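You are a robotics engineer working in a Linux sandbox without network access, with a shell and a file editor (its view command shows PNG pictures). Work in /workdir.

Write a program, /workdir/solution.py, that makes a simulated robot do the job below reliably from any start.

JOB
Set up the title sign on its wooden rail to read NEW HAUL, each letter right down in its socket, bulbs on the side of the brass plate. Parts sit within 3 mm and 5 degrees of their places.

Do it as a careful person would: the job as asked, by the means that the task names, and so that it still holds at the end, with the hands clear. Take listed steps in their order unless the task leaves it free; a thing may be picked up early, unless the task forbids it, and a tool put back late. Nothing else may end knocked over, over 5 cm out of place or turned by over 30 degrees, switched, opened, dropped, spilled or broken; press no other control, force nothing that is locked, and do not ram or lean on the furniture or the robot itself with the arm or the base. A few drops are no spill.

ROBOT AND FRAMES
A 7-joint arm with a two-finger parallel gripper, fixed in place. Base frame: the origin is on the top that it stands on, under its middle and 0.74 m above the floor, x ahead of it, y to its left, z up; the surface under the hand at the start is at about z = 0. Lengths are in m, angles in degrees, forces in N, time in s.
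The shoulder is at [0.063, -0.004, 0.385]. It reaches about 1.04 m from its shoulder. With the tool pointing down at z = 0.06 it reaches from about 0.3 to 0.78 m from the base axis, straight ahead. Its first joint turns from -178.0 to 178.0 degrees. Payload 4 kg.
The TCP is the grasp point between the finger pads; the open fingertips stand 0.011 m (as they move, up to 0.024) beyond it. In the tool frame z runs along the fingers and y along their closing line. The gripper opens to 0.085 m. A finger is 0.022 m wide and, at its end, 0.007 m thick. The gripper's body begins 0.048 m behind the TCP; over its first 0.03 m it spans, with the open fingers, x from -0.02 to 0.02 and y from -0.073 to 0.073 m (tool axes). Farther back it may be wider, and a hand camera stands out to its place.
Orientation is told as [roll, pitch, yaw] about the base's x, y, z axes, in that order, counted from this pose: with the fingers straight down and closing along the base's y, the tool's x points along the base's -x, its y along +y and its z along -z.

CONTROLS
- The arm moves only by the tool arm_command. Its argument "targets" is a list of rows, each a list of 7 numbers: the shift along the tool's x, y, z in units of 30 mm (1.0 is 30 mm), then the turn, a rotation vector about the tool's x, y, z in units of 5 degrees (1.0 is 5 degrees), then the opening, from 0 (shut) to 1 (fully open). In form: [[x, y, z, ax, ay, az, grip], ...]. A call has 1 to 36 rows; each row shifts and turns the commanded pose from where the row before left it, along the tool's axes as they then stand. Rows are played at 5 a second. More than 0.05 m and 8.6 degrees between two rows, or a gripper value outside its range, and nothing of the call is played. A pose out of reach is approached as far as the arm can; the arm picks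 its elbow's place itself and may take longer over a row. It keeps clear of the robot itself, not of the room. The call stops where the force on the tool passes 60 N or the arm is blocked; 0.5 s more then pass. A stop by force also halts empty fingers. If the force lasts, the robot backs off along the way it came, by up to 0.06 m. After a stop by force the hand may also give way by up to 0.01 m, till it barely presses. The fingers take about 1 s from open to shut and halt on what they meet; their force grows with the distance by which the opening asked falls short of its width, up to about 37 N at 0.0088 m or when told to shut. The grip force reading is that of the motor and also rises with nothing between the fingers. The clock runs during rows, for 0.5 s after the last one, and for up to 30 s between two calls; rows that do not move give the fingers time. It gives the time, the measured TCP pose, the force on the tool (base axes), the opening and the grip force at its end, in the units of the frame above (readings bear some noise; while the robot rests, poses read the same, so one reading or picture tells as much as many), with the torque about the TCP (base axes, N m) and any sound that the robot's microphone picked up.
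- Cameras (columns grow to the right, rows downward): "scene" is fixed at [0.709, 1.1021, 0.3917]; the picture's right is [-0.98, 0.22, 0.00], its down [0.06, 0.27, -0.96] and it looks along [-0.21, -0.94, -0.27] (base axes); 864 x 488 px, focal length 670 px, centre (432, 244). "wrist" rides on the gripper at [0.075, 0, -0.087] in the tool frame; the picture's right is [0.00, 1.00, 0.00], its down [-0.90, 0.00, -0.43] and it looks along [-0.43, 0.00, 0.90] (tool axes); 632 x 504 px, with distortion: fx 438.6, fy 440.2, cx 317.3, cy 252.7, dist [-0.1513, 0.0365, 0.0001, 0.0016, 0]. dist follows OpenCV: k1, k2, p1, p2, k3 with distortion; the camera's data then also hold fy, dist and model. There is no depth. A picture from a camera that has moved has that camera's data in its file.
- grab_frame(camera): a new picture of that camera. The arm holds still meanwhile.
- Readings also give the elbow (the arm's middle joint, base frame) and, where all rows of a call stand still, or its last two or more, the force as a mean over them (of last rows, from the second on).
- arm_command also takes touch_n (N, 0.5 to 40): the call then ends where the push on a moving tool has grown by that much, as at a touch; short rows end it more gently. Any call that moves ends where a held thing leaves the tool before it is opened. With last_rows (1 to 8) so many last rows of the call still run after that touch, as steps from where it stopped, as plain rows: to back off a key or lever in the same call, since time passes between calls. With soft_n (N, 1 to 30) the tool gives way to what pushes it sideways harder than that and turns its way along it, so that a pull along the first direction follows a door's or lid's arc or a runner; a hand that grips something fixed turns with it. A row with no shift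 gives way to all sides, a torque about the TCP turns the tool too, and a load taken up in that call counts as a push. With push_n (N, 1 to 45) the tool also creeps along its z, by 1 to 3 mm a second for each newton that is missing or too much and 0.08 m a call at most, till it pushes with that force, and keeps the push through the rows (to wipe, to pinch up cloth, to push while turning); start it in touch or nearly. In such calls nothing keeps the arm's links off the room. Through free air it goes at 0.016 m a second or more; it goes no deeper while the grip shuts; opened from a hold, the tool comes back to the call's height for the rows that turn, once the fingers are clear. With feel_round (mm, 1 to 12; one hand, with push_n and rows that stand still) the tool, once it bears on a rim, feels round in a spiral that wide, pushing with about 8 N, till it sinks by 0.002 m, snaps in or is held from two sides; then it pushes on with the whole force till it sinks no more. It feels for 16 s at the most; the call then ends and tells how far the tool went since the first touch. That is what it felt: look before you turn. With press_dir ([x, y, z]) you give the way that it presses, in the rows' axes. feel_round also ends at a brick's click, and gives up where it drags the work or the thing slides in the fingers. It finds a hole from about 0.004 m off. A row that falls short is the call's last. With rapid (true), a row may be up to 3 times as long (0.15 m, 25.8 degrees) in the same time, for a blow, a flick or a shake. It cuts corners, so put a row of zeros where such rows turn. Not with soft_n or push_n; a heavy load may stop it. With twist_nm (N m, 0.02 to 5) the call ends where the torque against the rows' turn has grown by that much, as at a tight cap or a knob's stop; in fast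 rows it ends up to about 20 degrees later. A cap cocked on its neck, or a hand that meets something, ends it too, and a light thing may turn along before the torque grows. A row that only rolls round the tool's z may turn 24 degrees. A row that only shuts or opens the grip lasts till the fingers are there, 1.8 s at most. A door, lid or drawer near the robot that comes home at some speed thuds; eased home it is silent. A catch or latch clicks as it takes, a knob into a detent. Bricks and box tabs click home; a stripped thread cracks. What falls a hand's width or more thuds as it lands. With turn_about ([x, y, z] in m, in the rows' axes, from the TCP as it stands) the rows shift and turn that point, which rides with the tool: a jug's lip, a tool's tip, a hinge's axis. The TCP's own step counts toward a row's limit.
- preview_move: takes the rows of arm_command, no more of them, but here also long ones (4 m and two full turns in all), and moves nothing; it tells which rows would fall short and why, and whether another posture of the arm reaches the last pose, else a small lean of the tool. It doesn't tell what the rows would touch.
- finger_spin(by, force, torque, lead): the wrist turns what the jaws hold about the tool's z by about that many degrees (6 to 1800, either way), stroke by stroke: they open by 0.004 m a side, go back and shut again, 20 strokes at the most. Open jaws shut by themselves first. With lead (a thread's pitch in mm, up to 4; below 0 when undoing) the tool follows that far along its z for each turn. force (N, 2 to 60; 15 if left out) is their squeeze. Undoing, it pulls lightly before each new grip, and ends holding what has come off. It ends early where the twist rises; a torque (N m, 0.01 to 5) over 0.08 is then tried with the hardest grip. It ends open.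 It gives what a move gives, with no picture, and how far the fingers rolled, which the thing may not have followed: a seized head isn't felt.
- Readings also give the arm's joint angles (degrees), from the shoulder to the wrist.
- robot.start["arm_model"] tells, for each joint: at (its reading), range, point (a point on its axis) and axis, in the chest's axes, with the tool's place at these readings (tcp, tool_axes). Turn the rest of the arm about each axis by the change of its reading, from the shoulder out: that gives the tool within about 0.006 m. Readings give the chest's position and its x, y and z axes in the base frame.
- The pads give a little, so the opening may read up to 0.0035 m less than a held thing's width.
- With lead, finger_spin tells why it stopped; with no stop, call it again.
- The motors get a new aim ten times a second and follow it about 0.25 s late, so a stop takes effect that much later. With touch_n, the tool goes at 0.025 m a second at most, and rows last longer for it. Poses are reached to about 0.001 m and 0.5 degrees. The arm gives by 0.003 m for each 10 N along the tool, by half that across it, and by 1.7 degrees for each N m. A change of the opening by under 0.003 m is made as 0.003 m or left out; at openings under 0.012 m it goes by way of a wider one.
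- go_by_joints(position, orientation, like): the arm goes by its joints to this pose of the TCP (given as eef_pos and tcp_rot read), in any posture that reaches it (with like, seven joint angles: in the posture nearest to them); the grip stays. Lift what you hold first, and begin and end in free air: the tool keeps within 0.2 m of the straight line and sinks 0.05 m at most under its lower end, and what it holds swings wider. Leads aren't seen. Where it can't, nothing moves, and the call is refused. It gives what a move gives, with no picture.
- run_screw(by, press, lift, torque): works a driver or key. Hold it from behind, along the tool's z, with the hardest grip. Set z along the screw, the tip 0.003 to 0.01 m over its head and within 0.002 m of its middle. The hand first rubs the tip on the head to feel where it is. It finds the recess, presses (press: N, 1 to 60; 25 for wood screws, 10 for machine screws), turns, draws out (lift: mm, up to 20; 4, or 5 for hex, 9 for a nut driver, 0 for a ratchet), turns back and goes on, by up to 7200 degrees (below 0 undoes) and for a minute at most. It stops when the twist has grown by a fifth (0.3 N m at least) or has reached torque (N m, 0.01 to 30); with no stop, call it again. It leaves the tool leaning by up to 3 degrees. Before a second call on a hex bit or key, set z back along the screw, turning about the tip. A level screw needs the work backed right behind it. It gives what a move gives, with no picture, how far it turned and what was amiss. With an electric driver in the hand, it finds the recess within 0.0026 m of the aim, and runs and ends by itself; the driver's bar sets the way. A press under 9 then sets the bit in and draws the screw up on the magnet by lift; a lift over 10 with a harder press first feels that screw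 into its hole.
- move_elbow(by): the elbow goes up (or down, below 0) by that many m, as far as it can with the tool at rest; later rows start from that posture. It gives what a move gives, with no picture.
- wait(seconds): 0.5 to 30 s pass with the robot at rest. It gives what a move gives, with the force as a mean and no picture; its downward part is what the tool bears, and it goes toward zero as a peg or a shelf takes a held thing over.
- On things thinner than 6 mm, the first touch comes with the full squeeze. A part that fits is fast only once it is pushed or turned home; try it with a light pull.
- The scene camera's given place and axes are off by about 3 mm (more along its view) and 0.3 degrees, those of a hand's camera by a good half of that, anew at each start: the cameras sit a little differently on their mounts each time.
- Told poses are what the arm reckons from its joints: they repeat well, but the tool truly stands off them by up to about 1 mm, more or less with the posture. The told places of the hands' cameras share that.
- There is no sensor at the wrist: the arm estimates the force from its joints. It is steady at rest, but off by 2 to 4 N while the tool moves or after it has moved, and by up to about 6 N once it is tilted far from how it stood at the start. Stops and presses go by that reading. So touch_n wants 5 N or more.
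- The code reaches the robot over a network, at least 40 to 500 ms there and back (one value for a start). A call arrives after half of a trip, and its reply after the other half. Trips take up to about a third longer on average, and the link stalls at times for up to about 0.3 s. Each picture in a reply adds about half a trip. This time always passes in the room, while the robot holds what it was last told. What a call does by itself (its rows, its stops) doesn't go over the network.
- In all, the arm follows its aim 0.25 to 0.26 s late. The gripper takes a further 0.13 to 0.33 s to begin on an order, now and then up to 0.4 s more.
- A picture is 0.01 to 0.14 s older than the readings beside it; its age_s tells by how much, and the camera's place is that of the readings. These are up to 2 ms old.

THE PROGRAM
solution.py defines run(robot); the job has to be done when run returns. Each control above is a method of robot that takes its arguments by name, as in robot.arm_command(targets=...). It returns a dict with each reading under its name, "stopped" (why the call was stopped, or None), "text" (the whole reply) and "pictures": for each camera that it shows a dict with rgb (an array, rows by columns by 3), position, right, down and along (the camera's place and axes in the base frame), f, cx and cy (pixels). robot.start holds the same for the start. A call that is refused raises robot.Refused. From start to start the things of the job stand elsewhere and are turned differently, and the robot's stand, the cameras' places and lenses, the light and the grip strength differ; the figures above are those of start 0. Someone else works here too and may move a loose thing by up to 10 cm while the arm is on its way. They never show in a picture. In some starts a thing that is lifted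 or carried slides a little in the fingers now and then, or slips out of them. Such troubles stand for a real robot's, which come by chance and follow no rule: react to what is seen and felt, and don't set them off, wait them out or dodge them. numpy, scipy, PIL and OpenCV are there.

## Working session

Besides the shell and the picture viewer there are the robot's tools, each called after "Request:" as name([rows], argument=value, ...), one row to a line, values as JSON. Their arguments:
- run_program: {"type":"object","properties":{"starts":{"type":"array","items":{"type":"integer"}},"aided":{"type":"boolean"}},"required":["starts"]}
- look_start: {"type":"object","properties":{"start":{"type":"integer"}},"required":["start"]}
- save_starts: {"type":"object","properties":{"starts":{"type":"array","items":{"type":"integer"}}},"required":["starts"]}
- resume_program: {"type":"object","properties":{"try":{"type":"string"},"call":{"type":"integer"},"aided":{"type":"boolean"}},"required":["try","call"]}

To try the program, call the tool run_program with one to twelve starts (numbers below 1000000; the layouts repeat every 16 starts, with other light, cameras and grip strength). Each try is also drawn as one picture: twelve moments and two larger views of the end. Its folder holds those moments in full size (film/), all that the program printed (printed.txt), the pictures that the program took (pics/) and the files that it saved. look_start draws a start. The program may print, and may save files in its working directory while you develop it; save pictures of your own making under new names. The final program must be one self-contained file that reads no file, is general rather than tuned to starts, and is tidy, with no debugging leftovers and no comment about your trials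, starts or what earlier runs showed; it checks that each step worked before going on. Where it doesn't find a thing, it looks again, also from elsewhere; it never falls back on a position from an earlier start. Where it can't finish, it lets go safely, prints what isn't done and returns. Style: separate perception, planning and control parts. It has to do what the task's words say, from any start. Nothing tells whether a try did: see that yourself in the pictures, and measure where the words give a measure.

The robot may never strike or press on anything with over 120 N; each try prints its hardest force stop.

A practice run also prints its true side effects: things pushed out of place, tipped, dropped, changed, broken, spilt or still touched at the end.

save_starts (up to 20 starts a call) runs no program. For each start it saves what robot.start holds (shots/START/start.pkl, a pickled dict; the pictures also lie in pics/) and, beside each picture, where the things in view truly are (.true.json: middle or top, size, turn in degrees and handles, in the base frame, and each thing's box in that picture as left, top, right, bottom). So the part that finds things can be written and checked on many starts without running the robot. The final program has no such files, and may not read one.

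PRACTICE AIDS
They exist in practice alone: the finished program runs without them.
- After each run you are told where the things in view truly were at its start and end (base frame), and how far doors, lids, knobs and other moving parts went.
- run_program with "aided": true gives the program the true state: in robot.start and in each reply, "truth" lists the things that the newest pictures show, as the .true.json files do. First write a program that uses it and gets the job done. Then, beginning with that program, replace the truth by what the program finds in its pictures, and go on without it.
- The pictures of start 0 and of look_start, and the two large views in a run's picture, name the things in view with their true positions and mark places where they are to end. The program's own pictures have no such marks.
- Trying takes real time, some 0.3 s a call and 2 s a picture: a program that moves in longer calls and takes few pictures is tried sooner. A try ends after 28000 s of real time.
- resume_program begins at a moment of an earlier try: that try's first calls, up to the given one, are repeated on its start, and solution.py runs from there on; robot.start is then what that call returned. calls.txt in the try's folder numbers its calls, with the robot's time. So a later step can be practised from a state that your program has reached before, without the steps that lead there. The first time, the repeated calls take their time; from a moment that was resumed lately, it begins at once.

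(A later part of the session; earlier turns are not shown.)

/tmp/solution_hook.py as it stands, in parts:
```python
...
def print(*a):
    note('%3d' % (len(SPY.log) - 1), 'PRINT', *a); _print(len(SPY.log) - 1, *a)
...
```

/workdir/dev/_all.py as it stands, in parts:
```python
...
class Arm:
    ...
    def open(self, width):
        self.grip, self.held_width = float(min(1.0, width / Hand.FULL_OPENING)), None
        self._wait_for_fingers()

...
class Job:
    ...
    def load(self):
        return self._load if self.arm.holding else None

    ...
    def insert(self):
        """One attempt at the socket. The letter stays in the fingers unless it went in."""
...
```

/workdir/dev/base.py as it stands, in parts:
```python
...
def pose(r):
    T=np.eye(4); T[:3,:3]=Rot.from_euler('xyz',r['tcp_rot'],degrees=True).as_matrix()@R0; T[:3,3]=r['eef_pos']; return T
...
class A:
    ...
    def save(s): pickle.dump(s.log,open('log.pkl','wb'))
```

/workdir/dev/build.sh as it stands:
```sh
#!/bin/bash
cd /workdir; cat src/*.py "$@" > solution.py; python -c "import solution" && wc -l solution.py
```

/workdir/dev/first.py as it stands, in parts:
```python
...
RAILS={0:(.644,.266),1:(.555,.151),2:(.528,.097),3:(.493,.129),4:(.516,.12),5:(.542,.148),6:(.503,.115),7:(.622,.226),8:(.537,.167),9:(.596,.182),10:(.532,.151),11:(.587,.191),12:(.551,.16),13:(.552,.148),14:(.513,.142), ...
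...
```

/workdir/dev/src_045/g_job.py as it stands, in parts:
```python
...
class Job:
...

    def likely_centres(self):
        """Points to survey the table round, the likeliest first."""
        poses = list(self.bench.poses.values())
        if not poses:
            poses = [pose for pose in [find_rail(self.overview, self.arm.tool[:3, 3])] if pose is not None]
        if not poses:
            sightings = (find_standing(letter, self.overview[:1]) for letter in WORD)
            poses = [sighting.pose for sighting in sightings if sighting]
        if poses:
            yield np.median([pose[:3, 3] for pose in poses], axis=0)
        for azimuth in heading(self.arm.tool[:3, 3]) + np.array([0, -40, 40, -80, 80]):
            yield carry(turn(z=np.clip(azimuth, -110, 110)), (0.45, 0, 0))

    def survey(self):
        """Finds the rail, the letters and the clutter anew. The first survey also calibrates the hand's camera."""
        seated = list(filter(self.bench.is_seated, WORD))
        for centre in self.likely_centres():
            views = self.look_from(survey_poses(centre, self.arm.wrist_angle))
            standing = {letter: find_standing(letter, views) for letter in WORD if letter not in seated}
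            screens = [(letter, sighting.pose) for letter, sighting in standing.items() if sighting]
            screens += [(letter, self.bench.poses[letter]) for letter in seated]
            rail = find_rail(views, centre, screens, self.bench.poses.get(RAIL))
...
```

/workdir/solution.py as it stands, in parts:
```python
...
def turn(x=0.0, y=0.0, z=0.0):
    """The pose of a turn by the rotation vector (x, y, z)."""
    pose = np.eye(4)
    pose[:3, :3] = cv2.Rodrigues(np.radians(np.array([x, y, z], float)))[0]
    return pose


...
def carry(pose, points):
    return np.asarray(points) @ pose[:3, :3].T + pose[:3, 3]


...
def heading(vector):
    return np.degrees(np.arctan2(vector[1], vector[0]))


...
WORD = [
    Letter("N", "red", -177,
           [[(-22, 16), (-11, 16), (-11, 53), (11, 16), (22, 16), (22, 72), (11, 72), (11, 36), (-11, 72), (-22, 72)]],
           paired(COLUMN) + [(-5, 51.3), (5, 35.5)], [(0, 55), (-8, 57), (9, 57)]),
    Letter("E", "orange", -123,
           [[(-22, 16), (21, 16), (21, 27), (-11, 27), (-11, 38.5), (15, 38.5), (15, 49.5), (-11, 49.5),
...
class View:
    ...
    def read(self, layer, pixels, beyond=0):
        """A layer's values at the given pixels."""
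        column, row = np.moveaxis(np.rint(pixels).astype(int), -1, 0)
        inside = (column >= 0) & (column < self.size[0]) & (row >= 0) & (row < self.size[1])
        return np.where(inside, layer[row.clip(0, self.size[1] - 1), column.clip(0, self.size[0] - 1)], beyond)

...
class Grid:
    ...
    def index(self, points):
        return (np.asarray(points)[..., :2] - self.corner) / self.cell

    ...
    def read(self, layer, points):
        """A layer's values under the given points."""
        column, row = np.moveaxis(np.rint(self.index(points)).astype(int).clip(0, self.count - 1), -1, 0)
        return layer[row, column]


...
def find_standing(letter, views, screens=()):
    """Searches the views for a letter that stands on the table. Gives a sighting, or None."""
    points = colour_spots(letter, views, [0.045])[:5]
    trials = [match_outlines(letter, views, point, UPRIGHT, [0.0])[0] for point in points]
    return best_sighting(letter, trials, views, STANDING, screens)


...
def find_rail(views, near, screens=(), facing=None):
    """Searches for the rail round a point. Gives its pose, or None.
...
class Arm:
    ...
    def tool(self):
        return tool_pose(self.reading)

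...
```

```bash
cd /workdir && cat dev/first.txt; python3 - <<'EOF'
import pickle,numpy as np,sys
sys.path.insert(0,'dev')
from first import RAILS
R=pickle.load(open('dev/first.pkl','rb'))
H=np.array([r[1] for r in R]); T=np.array([RAILS[r[0]%16] or (.55,.16) for r in R])
az=np.degrees(np.arctan2(H[:,1],H[:,0])); ra=np.degrees(np.arctan2(T[:,1],T[:,0]))
print('hand az',az.min(),az.max(),'rail az',ra.min(),ra.max(),'diff',(ra-az).min(),(ra-az).max())
d=np.linalg.norm(H[:,:2]-T,axis=1); print('hand-rail',d.min(),d.max())
far=[(r[0],k,v.round(2)) for r,t in zip(R,T) for k,v in r[5].items() if np.linalg.norm(v-t)>.42]; print('far sightings, both views',far)
dl=[np.linalg.norm(v-r[1][:2]) for r,t in zip(R,T) for k,v in r[5].items() if np.linalg.norm(v-t)<=.42]; print('true letters from hand',max(dl))
EOF
```

```text
9 hand [0.22 0.46] eye [0.6 1.1 0.3] rail   -  scene letters 6  135 both 6  135 
14 hand [0.21 0.39] eye [0.5 1.  0.5] rail   -  scene letters 7   58 both 7   54 
15 hand [0.22 0.36] eye [-0.2  1.2  0.5] rail  416 scene letters 6  475 both 7  489 
17 hand [0.22 0.43] eye [0.5 1.1 0.5] rail   -  scene letters 6  142 both 6  136 
31 hand [0.33 0.35] eye [-0.2  1.2  0.4] rail  420 scene letters 6  553 both 6  550 
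33 hand [ 0.5  -0.22] eye [0.5 1.1 0.5] rail   -  scene letters 6  137 both 7  133 
40 hand [0.26 0.35] eye [0.5 1.  0.5] rail   -  scene letters 6    8 both 7   35 
47 hand [-0.07  0.45] eye [-0.3  1.1  0.4] rail  415 scene letters 5  536 both 5  546 
48 hand [ 0.51 -0.11] eye [0.5 1.2 0.4] rail   -  scene letters 7   88 both 7   86 
63 hand [-0.09  0.45] eye [-0.1  1.2  0.5] rail  418 scene letters 7  490 both 7  490 
72 hand [0.29 0.35] eye [0.7 1.  0.4] rail   -  scene letters 7   37 both 7   28 
78 hand [0.3  0.45] eye [0.6 1.  0.5] rail   -  scene letters 7   61 both 7   61 
79 hand [0.15 0.44] eye [-0.4  1.   0.4] rail  416 scene letters 4  553 both 7  490 
83 hand [ 0.53 -0.13] eye [0.5 0.9 0.5] rail   -  scene letters 7   19 both 7   19 
84 hand [0.4  0.18] eye [0.5 1.  0.5] rail   -  scene letters 6   99 both 7   86 
92 hand [ 0.52 -0.15] eye [0.5 1.2 0.4] rail   -  scene letters 5   48 both 6   41 
95 hand [-0.06  0.46] eye [-0.2  1.2  0.4] rail  428 scene letters 6  468 both 7  486 
104 hand [0.24 0.47] eye [0.7 1.  0.4] rail   -  scene letters 6    4 both 6    4 
111 hand [0.42 0.4 ] eye [-0.4  1.1  0.3] rail   -  scene letters 4  552 both 6  507 
113 hand [0.39 0.35] eye [0.6 1.1 0.4] rail   -  scene letters 6  140 both 6  137 
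119 hand [ 0.53 -0.12] eye [0.7 1.1 0.5] rail   -  scene letters 7   73 both 7   72 
127 hand [0.11 0.45] eye [-0.3  1.1  0.4] rail  416 scene letters 5  492 both 6  506 
132 hand [0.51 0.21] eye [0.7 0.9 0.5] rail   -  scene letters 6   48 both 6   49 
142 hand [ 0.53 -0.13] eye [0.6 1.  0.5] rail   -  scene letters 7   56 both 7   56 
143 hand [0.45 0.3 ] eye [-0.3  1.1  0.4] rail  414 scene letters 5  543 both 6  470 
145 hand [0.25 0.48] eye [-1.8 -0.9  1. ] rail   -  scene letters 1 1205 both 2  169 
1000 hand [0.32 0.32] eye [0.7 1.  0.4] rail   -  scene letters 7   29 both 6   10 
1005 hand [ 0.57 -0.15] eye [0.6 1.1 0.5] rail   -  scene letters 6  147 both 7  118 
1006 hand [0.33 0.43] eye [0.6 1.  0.5] rail   -  scene letters 7   57 both 7   57 
1007 hand [0.08 0.45] eye [-0.2  1.2  0.3] rail  416 scene letters 5  474 both 7  488 
1009 hand [ 0.53 -0.13] eye [-0.6  0.2  0.7] rail   -  scene letters 1  247 both 3   66 
1012 hand [0.3  0.46] eye [0.6 1.  0.3] rail   -  scene letters 6   46 both 6   99 
1023 hand [0.12 0.43] eye [-0.1  1.2  0.4] rail  415 scene letters 7  493 both 7  487 
1032 hand [ 0.52 -0.15] eye [0.6 1.  0.5] rail   -  scene letters 7   27 both 7   28 
1039 hand [0.4  0.32] eye [-0.3  1.1  0.5] rail   -  scene letters 7  496 both 7  495 
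1041 hand [0.25 0.37] eye [0.6 1.1 0.4] rail   -  scene letters 7  131 both 7  132 
1044 hand [0.32 0.31] eye [0.7 0.9 0.5] rail   -  scene letters 7   86 both 7   86 
1049 hand [ 0.53 -0.14] eye [0.7 1.1 0.3] rail   -  scene letters 6   99 both 7   59 
1050 hand [0.54 0.  ] eye [0.6 1.1 0.4] rail   -  scene letters 7   61 both 7   61 
1055 hand [0.35 0.41] eye [-0.3  1.1  0.4] rail  416 scene letters 6  482 both 6  477 
1064 hand [0.37 0.4 ] eye [0.6 1.  0.5] rail   -  scene letters 7   32 both 7   30 
1070 hand [ 0.53 -0.1 ] eye [0.5 1.  0.4] rail   -  scene letters 7   58 both 7   56 
1071 hand [0.42 0.39] eye [-0.2  1.2  0.4] rail  418 scene letters 7  496 both 7  491 
1073 hand [0.29 0.46] eye [0.7 1.1 0.4] rail   -  scene letters 6  142 both 6  137 
1087 hand [0.28 0.47] eye [-0.4  1.1  0.4] rail  415 scene letters 4  550 both 6  471 
1091 hand [ 0.52 -0.23] eye [0.6 1.  0.5] rail   -  scene letters 7   14 both 7   14 
1096 hand [0.33 0.35] eye [0.5 1.  0.5] rail   -  scene letters 7   29 both 7   32 
1103 hand [0.24 0.43] eye [-0.3  1.1  0.4] rail  416 scene letters 7  481 both 6  472 
1105 hand [0.25 0.38] eye [0.6 1.  0.5] rail   -  scene letters 6  140 both 6  136 
1117 hand [0.3  0.35] eye [-0.3  0.3  0.5] rail   -  scene letters 7  114 both 7  116 
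1118 hand [0.32 0.43] eye [0.6 1.  0.5] rail   -  scene letters 7   57 both 7   58 
1119 hand [-0.12  0.47] eye [-0.3  1.1  0.4] rail  416 scene letters 6  464 both 7  486 
1123 hand [ 0.58 -0.18] eye [0.6 0.9 0.4] rail   -  scene letters 7   12 both 7   12 
1135 hand [0.35 0.28] eye [-0.2  1.2  0.4] rail  416 scene letters 7  492 both 7  490 
1144 hand [ 0.51 -0.19] eye [0.6 1.1 0.4] rail   -  scene letters 7   27 both 6    3 
1151 hand [0.04 0.46] eye [-0.3  1.1  0.5] rail  412 scene letters 6  535 both 7  487 
1152 hand [ 0.54 -0.05] eye [-0.3  0.3  0.4] rail   -  scene letters 7   96 both 6  102 
310 starts
hand az -30.364271000160343 104.31759543768477 rail az 10.409853611218283 22.44275336529435 diff -88.09740174208198 40.774124611378625
hand-rail 0.0043416586692184515 0.737549381397612
far sightings, both views [(15, 'N', array([0.11, 0.32])), (15, 'E', array([0.23, 0.66])), (15, 'A', array([0.39, 0.69])), (15, 'U', array([0.13, 0.6 ])), (15, 'L', array([0.13, 0.48])), (31, 'N', array([0.11, 0.34])), (31, 'E', array([0.23, 0.67])), (31, 'A', array([0.39, 0.7 ])), (31, 'U', array([0.14, 0.61])), (31, 'L', array([0.13, 0.5 ])), (47, 'N', array([0.11, 0.33])), (47, 'A', array([0.4 , 0.68])), (47, 'U', array([0.14, 0.6 ])), (47, 'L', array([0.13, 0.49])), (63, 'N', array([0.11, 0.32])), (63, 'E', array([0.23, 0.66])), (63, 'A', array([0.39, 0.69])), (63, 'U', array([0.13, 0.6 ])), (63, 'L', array([0.13, 0.48])), (79, 'N', array([0.11, 0.32])), (79, 'E', array([0.23, 0.66])), (79, 'A', array([0.39, 0.69])), (79, 'U', array([0.14, 0.6 ])), (79, 'L', array([0.13, 0.49])), (95, 'N', array([0.11, 0.32])), (95, 'E', array([0.23, 0.66])), (95, 'A', array([0.4 , 0.69])), (95, 'U', array([0.14, 0.6 ])), (95, 'L', array([0.13, 0.48])), (111, 'N', array([0.11, 0.33])), (111, 'E',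 array([0.23, 0.66])), (111, 'U', array([0.14, 0.61])), (111, 'L', array([0.13, 0.49])), (127, 'N', array([0.11, 0.32])), (127, 'E', array([0.23, 0.66])), (127, 'U', array([0.14, 0.6 ])), (127, 'L', array([0.13, 0.49])), (143, 'N', array([0.11, 0.32])), (143, 'E', array([0.23, 0.66])), (143, 'A', array([0.4 , 0.69])), (143, 'U', array([0.14, 0.6 ])), (1007, 'N', array([0.11, 0.32])), (1007, 'E', array([0.23, 0.66])), (1007, 'A', array([0.39, 0.69])), (1007, 'U', array([0.14, 0.6 ])), (1007, 'L', array([0.13, 0.49])), (1023, 'N', array([0.11, 0.32])), (1023, 'E', array([0.23, 0.66])), (1023, 'A', array([0.39, 0.69])), (1023, 'U', array([0.14, 0.6 ])), (1023, 'L', array([0.13, 0.49])), (1039, 'N', array([0.1 , 0.33])), (1039, 'E', array([0.22, 0.66])), (1039, 'A', array([0.38, 0.69])), (1039, 'U', array([0.13, 0.6 ])), (1039, 'L', array([0.12, 0.49])), (1055, 'N', array([0.11, 0.34])), (1055, 'E', array([0.23, 0.67])), (1055, 'A', array([0.4 , 0.69])), (1055, 'U', array([0.14, 0.61])), (1071, 'N', array([0.1 , 0.33])), (1071, 'E', array([0.22, 0.67])), (1071, 'A', array([0.39, 0.7 ])), (1071, 'U', array([0.13, 0.61])), (1071, 'L', array([0.12, 0.5 ])), (1087, 'E', array([0.23, 0.66])), (1087, 'A', array([0.39, 0.69])), (1087, 'U', array([0.13, 0.6 ])), (1087, 'L', array([0.12, 0.49])), (1103, 'E', array([0.23, 0.66])), (1103, 'A', array([0.39, 0.69])), (1103, 'U', array([0.14, 0.6 ])), (1103, 'L', array([0.13, 0.49])), (1119, 'N', array([0.11, 0.32])), (1119, 'E', array([0.23, 0.66])), (1119, 'A', array([0.4 , 0.69])), (1119, 'U', array([0.14, 0.6 ])), (1119, 'L', array([0.13, 0.48])), (1135, 'N', array([0.11, 0.33])), (1135, 'E', array([0.23, 0.67])), (1135, 'A', array([0.4 , 0.69])), (1135, 'U', array([0.14, 0.61])), (1135, 'L', array([0.13, 0.49])), (1151, 'N', array([0.11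, 0.32])), (1151, 'E', array([0.23, 0.66])), (1151, 'A', array([0.4 , 0.68])), (1151, 'U', array([0.14, 0.6 ])), (1151, 'L', array([0.13, 0.49]))]
true letters from hand 0.6882569040515409
```

```bash
cd /workdir && cp solution.py dev/solution_048.py && python3 - <<'EOF'
p='src/g_job.py'; s=open(p).read()
old=s[s.index('    def likely_centres'):s.index('    def survey(self)')]
new='''    def likely_centres(self):
        """Points to survey the table round: where things were seen, then fanning out from where the hand began."""
        home, poses = self.arm.first_view.tool[:3, 3], list(self.bench.poses.values())
        if not poses:
            poses = [pose for pose in [find_rail(self.overview, home)] if pose is not None]
        if not poses:
            sightings = filter(None, (find_standing(letter, self.overview) for letter in WORD))
            poses = [each.pose for each in sightings if np.linalg.norm((each.pose[:3, 3] - home)[:2]) < 0.8]
        if poses:
            yield np.median([pose[:3, 3] for pose in poses], axis=0)
        for azimuth in heading(home) + np.array([0, -40, 40, -80, 80]):
            yield carry(turn(z=np.clip(azimuth, -110, 110)), (0.45, 0, 0))

'''
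open(p,'w').write(s.replace(old,new))
EOF
cat > dev/wrongguess.py <<'EOF'


# ---- development hook: the first guess is made wrong, so that the sweep has to find the rail ----
_centres = Job.likely_centres
def _wrong(self):
    first = not self.bench.poses
    for number, centre in enumerate(_centres(self)):
        if first and number == 0:
            centre = np.array([0.1, -0.45, 0.0])
        print('survey at', np.round(centre[:2], 2))
        yield centre
Job.likely_centres = _wrong
EOF
grep -n "class Sighting" -A22 src/*.py | head -40; dev/build.sh dev/wrongguess.py; awk 'length>120' solution.py | wc -l
```

```text
src/d_parts.py:194:class Sighting:
src/d_parts.py-195-    """A letter's pose and how well pictures bear it out; lead is that over the pose with front and back changed."""
src/d_parts.py-196-    pose: np.ndarray
src/d_parts.py-197-    overlap: float
src/d_parts.py-198-    shown: float
src/d_parts.py-199-    support: float
src/d_parts.py-200-    bulbs: float
src/d_parts.py-201-    lead: float = 0.0
src/d_parts.py-202-
src/d_parts.py-203-    @property
src/d_parts.py-204-    def merit(self):
src/d_parts.py-205-        return self.overlap + 0.5 * self.support + 0.05 * np.tanh(self.bulbs / 6)
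src/d_parts.py-206-
src/d_parts.py-207-    @property
src/d_parts.py-208-    def good(self):
src/d_parts.py-209-        """Edges that fit very well make up for a colour that is lost in glare."""
src/d_parts.py-210-        least_overlap = np.interp(self.support, (0.72, 0.9), (0.75, 0.25))
src/d_parts.py-211-        return self.shown > 0.25 and self.support > 0.55 and self.overlap > least_overlap
src/d_parts.py-212-
src/d_parts.py-213-
src/d_parts.py-214-def confirm_letter(letter, pose, views, spread, screens=(), held=False):
src/d_parts.py-215-    """Fits a pose that is about right. Gives a sighting."""
src/d_parts.py-216-    pose, support, showings = fit_edges(letter, pose, views, spread, screens, held)
2129 solution.py
0
```

Request:
run_program(starts=[145,47,119,104,33,111], aided=false)

```text
start 145: the program ran to its end; ended at 808 s after 336 calls; force stops 0; side effects: none; picture: runs/049_start145/film.png
truly, at the start (base frame, m): sign rail middle [0.555, 0.151, 0.015], turned -135.0 degrees; red sign letter middle [0.313, 0.197, 0.036], turned 31.0 degrees; orange sign letter middle [0.395, 0.283, 0.036], turned 8.0 degrees; yellow sign letter middle [0.661, 0.096, 0.036], turned 107.0 degrees; green sign letter middle [0.518, -0.004, 0.036], turned -168.0 degrees; teal sign letter middle [0.779, 0.318, 0.036], turned 97.0 degrees; blue sign letter middle [0.655, 0.409, 0.036], turned 20.0 degrees; purple sign letter middle [0.534, 0.288, 0.036], turned -176.0 degrees
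truly, at the end (base frame, m): sign rail middle [0.555, 0.151, 0.015], turned -135.0 degrees; orange sign letter middle [0.642, 0.238, 0.054], turned -135.0 degrees; yellow sign letter middle [0.604, 0.199, 0.054], turned -135.0 degrees; green sign letter middle [0.544, 0.14, 0.054], turned -135.0 degrees; teal sign letter middle [0.506, 0.102, 0.054], turned -135.0 degrees; blue sign letter middle [0.468, 0.064, 0.054], turned -136.0 degrees; purple sign letter middle [0.43, 0.026, 0.054], turned -135.0 degrees; pink sign letter middle [0.414, 0.159, 0.036], turned -120.0 degrees; shock mount middle [0.311, 0.0, 0.022], turned -135.0 degrees; grey sign letter middle [0.587, 0.049, 0.036], turned -130.0 degrees; microphone stem middle [0.23, -0.039, 0.023], turned -135.0 degrees; microphone body middle [0.343, -0.124, 0.046], turned -135.0 degrees
truly, parts that move: light switch rocker turns from -7 (shut) to 7 (open) degrees: 7 at the start, 7 to 7 on the way, 7 at the end
survey at [ 0.1  -0.45]
survey at [0.21 0.4 ]
The sign reads NEW HAUL.

start 47: the program ran to its end; ended at 635 s after 288 calls; force stops 0; side effects: none; picture: runs/049_start47/film.png
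truly, at the start (base frame, m): sign rail middle [0.3, 0.493, 0.015], turned -91.0 degrees; red sign letter middle [0.109, 0.324, 0.036], turned 132.0 degrees; orange sign letter middle [0.229, 0.661, 0.036], turned -85.0 degrees; yellow sign letter middle [0.393, 0.529, 0.036], turned 11.0 degrees; green sign letter middle [0.387, 0.37, 0.036], turned 150.0 degrees; teal sign letter middle [0.394, 0.691, 0.036], turned -20.0 degrees; blue sign letter middle [0.136, 0.603, 0.036], turned -81.0 degrees; purple sign letter middle [0.13, 0.486, 0.036], turned 113.0 degrees; pink sign letter middle [0.18, 0.405, 0.036], turned -75.0 degrees; shock mount middle [0.22, 0.22, 0.022], turned -90.0 degrees
truly, at the end (base frame, m): sign rail middle [0.299, 0.492, 0.015], turned -91.0 degrees; red sign letter middle [0.303, 0.67, 0.054], turned -91.0 degrees; orange sign letter middle [0.301, 0.615, 0.054], turned -91.0 degrees; yellow sign letter middle [0.301, 0.561, 0.054], turned -91.0 degrees; green sign letter middle [0.299, 0.477, 0.054], turned -92.0 degrees; teal sign letter middle [0.298, 0.424, 0.054], turned -91.0 degrees; blue sign letter middle [0.297, 0.369, 0.054], turned -91.0 degrees; purple sign letter middle [0.296, 0.315, 0.054], turned -91.0 degrees; pink sign letter middle [0.18, 0.405, 0.036], turned -75.0 degrees; shock mount middle [0.22, 0.22, 0.022], turned -90.0 degrees; microphone body middle [0.33, 0.155, 0.046], turned -90.0 degrees; grey sign letter middle [0.38, 0.45, 0.036], turned -85.0 degrees; microphone stem middle [0.19, 0.135, 0.023], turned -90.0 degrees; microphone capsule middle [0.17, 0.055, 0.009], turned -90.0 degrees; microphone base middle [0.293, 0.02, 0.016], turned -90.0 degrees; sign leaflet middle [0.564, 0.533, 0.133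], turned -90.0 degrees
truly, parts that move: light switch rocker turns from -7 (shut) to 7 (open) degrees: 7 at the start, 7 to 7 on the way, 7 at the end
survey at [ 0.1  -0.45]
survey at [-0.07  0.44]
The sign reads NEW HAUL.

start 119: the program ran to its end; ended at 836 s after 343 calls; force stops 0; side effects: none; picture: runs/049_start119/film.png
truly, at the start (base frame, m): sign rail middle [0.622, 0.226, 0.015], turned -135.0 degrees; red sign letter middle [0.374, 0.215, 0.036], turned -158.0 degrees; orange sign letter middle [0.539, 0.383, 0.036], turned 15.0 degrees; yellow sign letter middle [0.729, 0.183, 0.036], turned -72.0 degrees; green sign letter middle [0.558, 0.004, 0.036], turned 145.0 degrees; teal sign letter middle [0.783, 0.248, 0.036], turned 153.0 degrees; blue sign letter middle [0.588, 0.456, 0.036], turned -132.0 degrees; purple sign letter middle [0.47, 0.332, 0.036], turned 123.0 degrees; light switch rocker middle [0.626, -0.343, 0.403], turned to 7.0 degrees (shut -7.0, open 7.0); microphone leaflet middle [0.48, -0.31, 0.133], turned -135.0 degrees; microphone body middle [0.414, -0.053, 0.046], turned -135.0 degrees; shock mount middle [0.382, 0.071, 0.022], turned -135.0 degrees; microphone base middle [0.292, -0.123, 0.016], turned -135.0 degrees; grey sign letter middle [0.658, 0.12, 0.036], turned -130.0 degrees; sign leaflet middle [0.82, 0.038, 0.133], turned -135.0 degrees; microphone stem middle [0.301, 0.032, 0.023], turned -135.0 degrees
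truly, at the end (base frame, m): sign rail middle [0.621, 0.226, 0.015], turned -135.0 degrees; red sign letter middle [0.746, 0.352, 0.054], turned -135.0 degrees; orange sign letter middle [0.708, 0.314, 0.054], turned -135.0 degrees; yellow sign letter middle [0.67, 0.275, 0.054], turned -135.0 degrees; green sign letter middle [0.61, 0.216, 0.054], turned -135.0 degrees; teal sign letter middle [0.573, 0.177, 0.054], turned -135.0 degrees; blue sign letter middle [0.534, 0.139, 0.054], turned -135.0 degrees; purple sign letter middle [0.497, 0.101, 0.054], turned -135.0 degrees; pink sign letter middle [0.484, 0.23, 0.036], turned -120.0 degrees; shock mount middle [0.382, 0.071, 0.022], turned -135.0 degrees; grey sign letter middle [0.658, 0.12, 0.036], turned -130.0 degrees; microphone stem middle [0.301, 0.032, 0.023], turned -135.0 degrees; microphone body middle [0.414, -0.053, 0.046], turned -135.0 degrees; sign leaflet middle [0.82, 0.038, 0.133], turned -135.0 degrees; microphone capsule middle [0.23, -0.011, 0.009], turned -135.0 degrees
truly, parts that move: light switch rocker turns from -7 (shut) to 7 (open) degrees: 7 at the start, 7 to 7 on the way, 7 at the end
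survey at [ 0.1  -0.45]
survey at [ 0.44 -0.1 ]
N: it slipped out of the fingers
survey at [0.62 0.19]
N: something nearby has moved
survey at [0.6  0.29]
N: something nearby has moved
survey at [0.6  0.29]
The sign reads NEW HAUL.

start 104: the program ran to its end; ended at 662 s after 295 calls; force stops 0; side effects: none; picture: runs/049_start104/film.png
truly, at the start (base frame, m): sign rail middle [0.537, 0.167, 0.015], turned -138.0 degrees; red sign letter middle [0.338, 0.142, 0.036], turned -136.0 degrees; orange sign letter middle [0.427, 0.306, 0.036], turned -86.0 degrees; yellow sign letter middle [0.703, 0.139, 0.036], turned -59.0 degrees; green sign letter middle [0.527, -0.088, 0.036], turned -132.0 degrees; teal sign letter middle [0.738, 0.192, 0.036], turned 169.0 degrees; blue sign letter middle [0.544, 0.301, 0.036], turned 166.0 degrees; purple sign letter middle [0.501, 0.252, 0.036], turned -168.0 degrees; pink sign letter middle [0.414, 0.159, 0.036], turned -120.0 degrees
truly, at the end (base frame, m): sign rail middle [0.537, 0.167, 0.015], turned -138.0 degrees; red sign letter middle [0.668, 0.286, 0.054], turned -138.0 degrees; orange sign letter middle [0.628, 0.25, 0.054], turned -138.0 degrees; yellow sign letter middle [0.587, 0.213, 0.054], turned -138.0 degrees; green sign letter middle [0.525, 0.157, 0.054], turned -137.0 degrees; teal sign letter middle [0.486, 0.121, 0.054], turned -137.0 degrees; blue sign letter middle [0.445, 0.085, 0.054], turned -138.0 degrees; purple sign letter middle [0.406, 0.048, 0.054], turned -138.0 degrees; pink sign letter middle [0.414, 0.159, 0.036], turned -120.0 degrees; shock mount middle [0.311, 0.0, 0.022], turned -135.0 degrees; grey sign letter middle [0.587, 0.049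, 0.036], turned -130.0 degrees; microphone stem middle [0.23, -0.039, 0.023], turned -135.0 degrees; microphone body middle [0.343, -0.124, 0.046], turned -135.0 degrees; microphone capsule middle [0.159, -0.081, 0.009], turned -135.0 degrees
truly, parts that move: light switch rocker turns from -7 (shut) to 7 (open) degrees: 7 at the start, 7 to 7 on the way, 7 at the end
survey at [ 0.1  -0.45]
survey at [0.21 0.4 ]
survey at [0.42 0.17]
N: something nearby has moved
survey at [0.53 0.18]
The sign reads NEW HAUL.

start 33: the program ran to its end; ended at 668 s after 284 calls; force stops 0; side effects: none; picture: runs/049_start33/film.png
truly, at the start (base frame, m): sign rail middle [0.555, 0.151, 0.015], turned -135.0 degrees; red sign letter middle [0.313, 0.197, 0.036], turned 31.0 degrees; orange sign letter middle [0.395, 0.283, 0.036], turned 8.0 degrees; yellow sign letter middle [0.661, 0.096, 0.036], turned 107.0 degrees; green sign letter middle [0.518, -0.004, 0.036], turned -168.0 degrees; teal sign letter middle [0.779, 0.318, 0.036], turned 97.0 degrees; blue sign letter middle [0.655, 0.409, 0.036], turned 20.0 degrees; purple sign letter middle [0.534, 0.288, 0.036], turned -176.0 degrees; light switch rocker middle [0.555, -0.414, 0.403], turned to 7.0 degrees (shut -7.0, open 7.0); microphone leaflet middle [0.409, -0.381, 0.133], turned -135.0 degrees; microphone body middle [0.343, -0.124, 0.046], turned -135.0 degrees; grey sign letter middle [0.587, 0.049, 0.036], turned -130.0 degrees; shock mount middle [0.311, 0.0, 0.022], turned -135.0 degrees; microphone base middle [0.222, -0.193, 0.016], turned -135.0 degrees; microphone stem middle [0.23, -0.039, 0.023], turned -135.0 degrees; sign leaflet middle [0.796, 0.006, 0.133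], turned -134.0 degrees
truly, at the end (base frame, m): sign rail middle [0.555, 0.151, 0.015], turned -135.0 degrees; red sign letter middle [0.68, 0.275, 0.054], turned -135.0 degrees; orange sign letter middle [0.643, 0.237, 0.054], turned -135.0 degrees; yellow sign letter middle [0.604, 0.199, 0.054], turned -136.0 degrees; green sign letter middle [0.544, 0.14, 0.054], turned -135.0 degrees; teal sign letter middle [0.506, 0.102, 0.054], turned -135.0 degrees; blue sign letter middle [0.467, 0.064, 0.054], turned -135.0 degrees; purple sign letter middle [0.43, 0.026, 0.054], turned -136.0 degrees; pink sign letter middle [0.414, 0.159, 0.036], turned -120.0 degrees; grey sign letter middle [0.587, 0.049, 0.036], turned -130.0 degrees; shock mount middle [0.311, 0.0, 0.022], turned -135.0 degrees; microphone stem middle [0.23, -0.039, 0.023], turned -135.0 degrees; microphone body middle [0.343, -0.124, 0.046], turned -135.0 degrees; microphone capsule middle [0.159, -0.081, 0.009], turned -135.0 degrees
truly, parts that move: light switch rocker turns from -7 (shut) to 7 (open) degrees: 7 at the start, 7 to 7 on the way, 7 at the end
survey at [ 0.1  -0.45]
survey at [ 0.41 -0.18]
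The sign reads NEW HAUL.

start 111: the program ran to its end; ended at 599 s after 263 calls; force stops 0; side effects: none; picture: runs/049_start111/film.png
truly, at the start (base frame, m): sign rail middle [0.3, 0.493, 0.015], turned -91.0 degrees; red sign letter middle [0.109, 0.324, 0.036], turned 132.0 degrees; orange sign letter middle [0.229, 0.661, 0.036], turned -85.0 degrees; yellow sign letter middle [0.393, 0.529, 0.036], turned 11.0 degrees; green sign letter middle [0.387, 0.37, 0.036], turned 150.0 degrees; teal sign letter middle [0.394, 0.691, 0.036], turned -20.0 degrees; blue sign letter middle [0.136, 0.603, 0.036], turned -81.0 degrees; purple sign letter middle [0.13, 0.486, 0.036], turned 113.0 degrees; grey sign letter middle [0.38, 0.45, 0.036], turned -85.0 degrees; sign leaflet middle [0.564, 0.533, 0.133], turned -90.0 degrees; pink sign letter middle [0.18, 0.405, 0.036], turned -75.0 degrees; microphone body middle [0.33, 0.155, 0.046], turned -90.0 degrees; shock mount middle [0.22, 0.22, 0.022], turned -90.0 degrees; microphone stem middle [0.19, 0.135, 0.023], turned -90.0 degrees; light switch rocker middle [0.685, 0.1, 0.403], turned to 7.0 degrees (shut -7.0, open 7.0); microphone leaflet middle [0.559, 0.02, 0.133], turned -90.0 degrees
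truly, at the end (base frame, m): sign rail middle [0.3, 0.492, 0.015], turned -91.0 degrees; red sign letter middle [0.303, 0.669, 0.054], turned -91.0 degrees; orange sign letter middle [0.302, 0.615, 0.054], turned -91.0 degrees; yellow sign letter middle [0.301, 0.561, 0.054], turned -91.0 degrees; green sign letter middle [0.299, 0.477, 0.054], turned -91.0 degrees; teal sign letter middle [0.298, 0.423, 0.054], turned -91.0 degrees; blue sign letter middle [0.298, 0.369, 0.054], turned -91.0 degrees; purple sign letter middle [0.296, 0.315, 0.054], turned -91.0 degrees; pink sign letter middle [0.18, 0.405, 0.036], turned -75.0 degrees; grey sign letter middle [0.38, 0.45, 0.036], turned -85.0 degrees; shock mount middle [0.22, 0.22, 0.022], turned -90.0 degrees; microphone stem middle [0.19, 0.135, 0.023], turned -90.0 degrees; microphone body middle [0.33, 0.155, 0.046], turned -90.0 degrees; microphone capsule middle [0.17, 0.055, 0.009], turned -90.0 degrees; sign leaflet middle [0.564, 0.533, 0.133], turned -90.0 degrees
truly, parts that move: light switch rocker turns from -7 (shut) to 7 (open) degrees: 7 at the start, 7 to 7 on the way, 7 at the end
survey at [ 0.1  -0.45]
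survey at [0.33 0.31]
The sign reads NEW HAUL.
```

View /workdir/runs/049_start145/film.png

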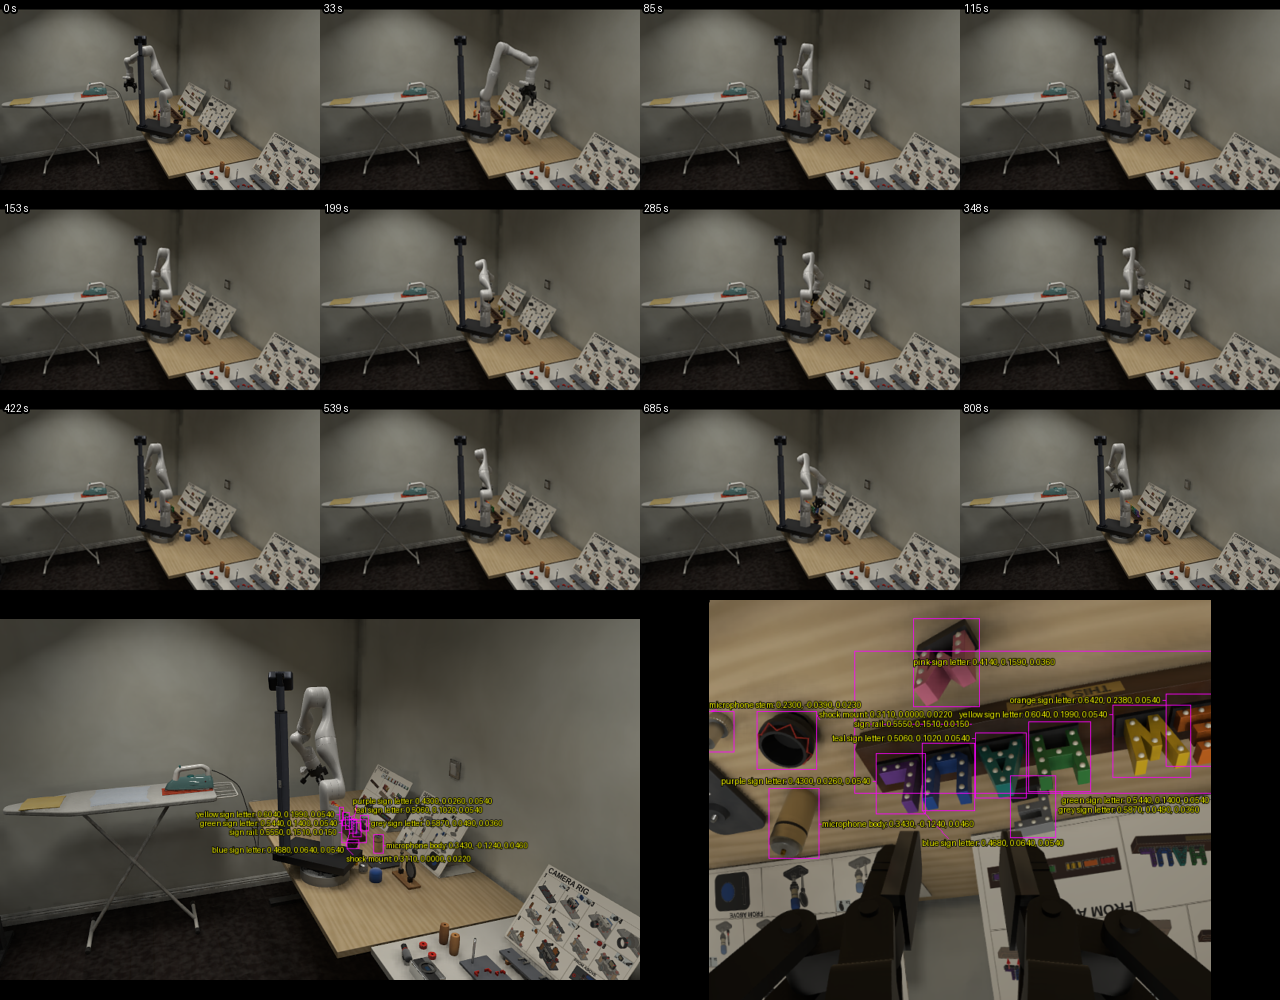

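```bash
cd /workdir && dev/build.sh && grep -c "hook\|survey at" solution.py; awk 'length>120' solution.py | wc -l; cp solution.py dev/solution_050.py; diff dev/solution_045.py solution.py; python3 - <<'EOF'
from PIL import Image
import glob
fs=sorted(glob.glob('runs/049_start145/pics/*_wrist.png'))[-3:]
o=Image.new('RGB',(632*3,504))
for i,f in enumerate(fs): o.paste(Image.open(f).convert('RGB'),(632*i,0))
o.save('v/s145_end.png')
EOF
```

```text
2117 solution.py
0
0
1187,1188c1187,1191
<     """Where the hand and its load can pass with a margin, and what a letter would meet if it fell."""
<     MARGIN, RAMP = 25 * MM, 30 * MM
---
>     """Where the hand and its load can pass with a margin, and what a letter would meet if it fell.
> 
>     A load passes over things with more room than over bare table, since it may sag in the fingers.
>     """
>     MARGIN, SAG, RAMP = 25 * MM, 15 * MM, 30 * MM
1191,1192c1194,1195
<     def __init__(self, bench):
<         self.grid, tops = bench.clutter.grid, np.float32(bench.tops())
---
>     def __init__(self, bench, loaded=True):
>         self.grid = bench.clutter.grid
1194,1196c1197,1200
<         self.floor = np.minimum(cv2.dilate(tops, disc) + self.MARGIN, SAFE_HEIGHT)
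<         clutter = cv2.dilate(np.uint8(bench.clutter.heights() > 15 * MM), disc)
<         self.harm = np.maximum(clutter, 0.1 * (self.floor > self.MARGIN + 15 * MM))
---
>         tops = cv2.dilate(np.float32(bench.tops()), disc)
>         things, clutter = tops > 15 * MM, cv2.dilate(np.uint8(bench.clutter.heights() > 15 * MM), disc)
>         self.floor = np.minimum(tops + self.MARGIN + self.SAG * (things & loaded), SAFE_HEIGHT)
>         self.harm = np.maximum(clutter, 0.1 * things)
1230c1234
<     air, first, last = Airspace(bench), to_polar(start), to_polar(goal)
---
>     air, first, last = Airspace(bench, loaded), to_polar(start), to_polar(goal)
1792,1793c1796,1797
<         """Points to survey the table round, the likeliest first."""
<         poses = list(self.bench.poses.values())
---
>         """Points to survey the table round: where things were seen, then fanning out from where the hand began."""
>         home, poses = self.arm.first_view.tool[:3, 3], list(self.bench.poses.values())
1795c1799
<             poses = [pose for pose in [find_rail(self.overview, self.arm.tool[:3, 3])] if pose is not None]
---
>             poses = [pose for pose in [find_rail(self.overview, home)] if pose is not None]
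1797,1798c1801,1802
<             sightings = (find_standing(letter, self.overview[:1]) for letter in WORD)
<             poses = [sighting.pose for sighting in sightings if sighting]
---
>             sightings = filter(None, (find_standing(letter, self.overview) for letter in WORD))
>             poses = [each.pose for each in sightings if np.linalg.norm((each.pose[:3, 3] - home)[:2]) < 0.8]
1801c1805
<         for azimuth in heading(self.arm.tool[:3, 3]) + np.array([0, -40, 40, -80, 80]):
---
>         for azimuth in heading(home) + np.array([0, -40, 40, -80, 80]):
```

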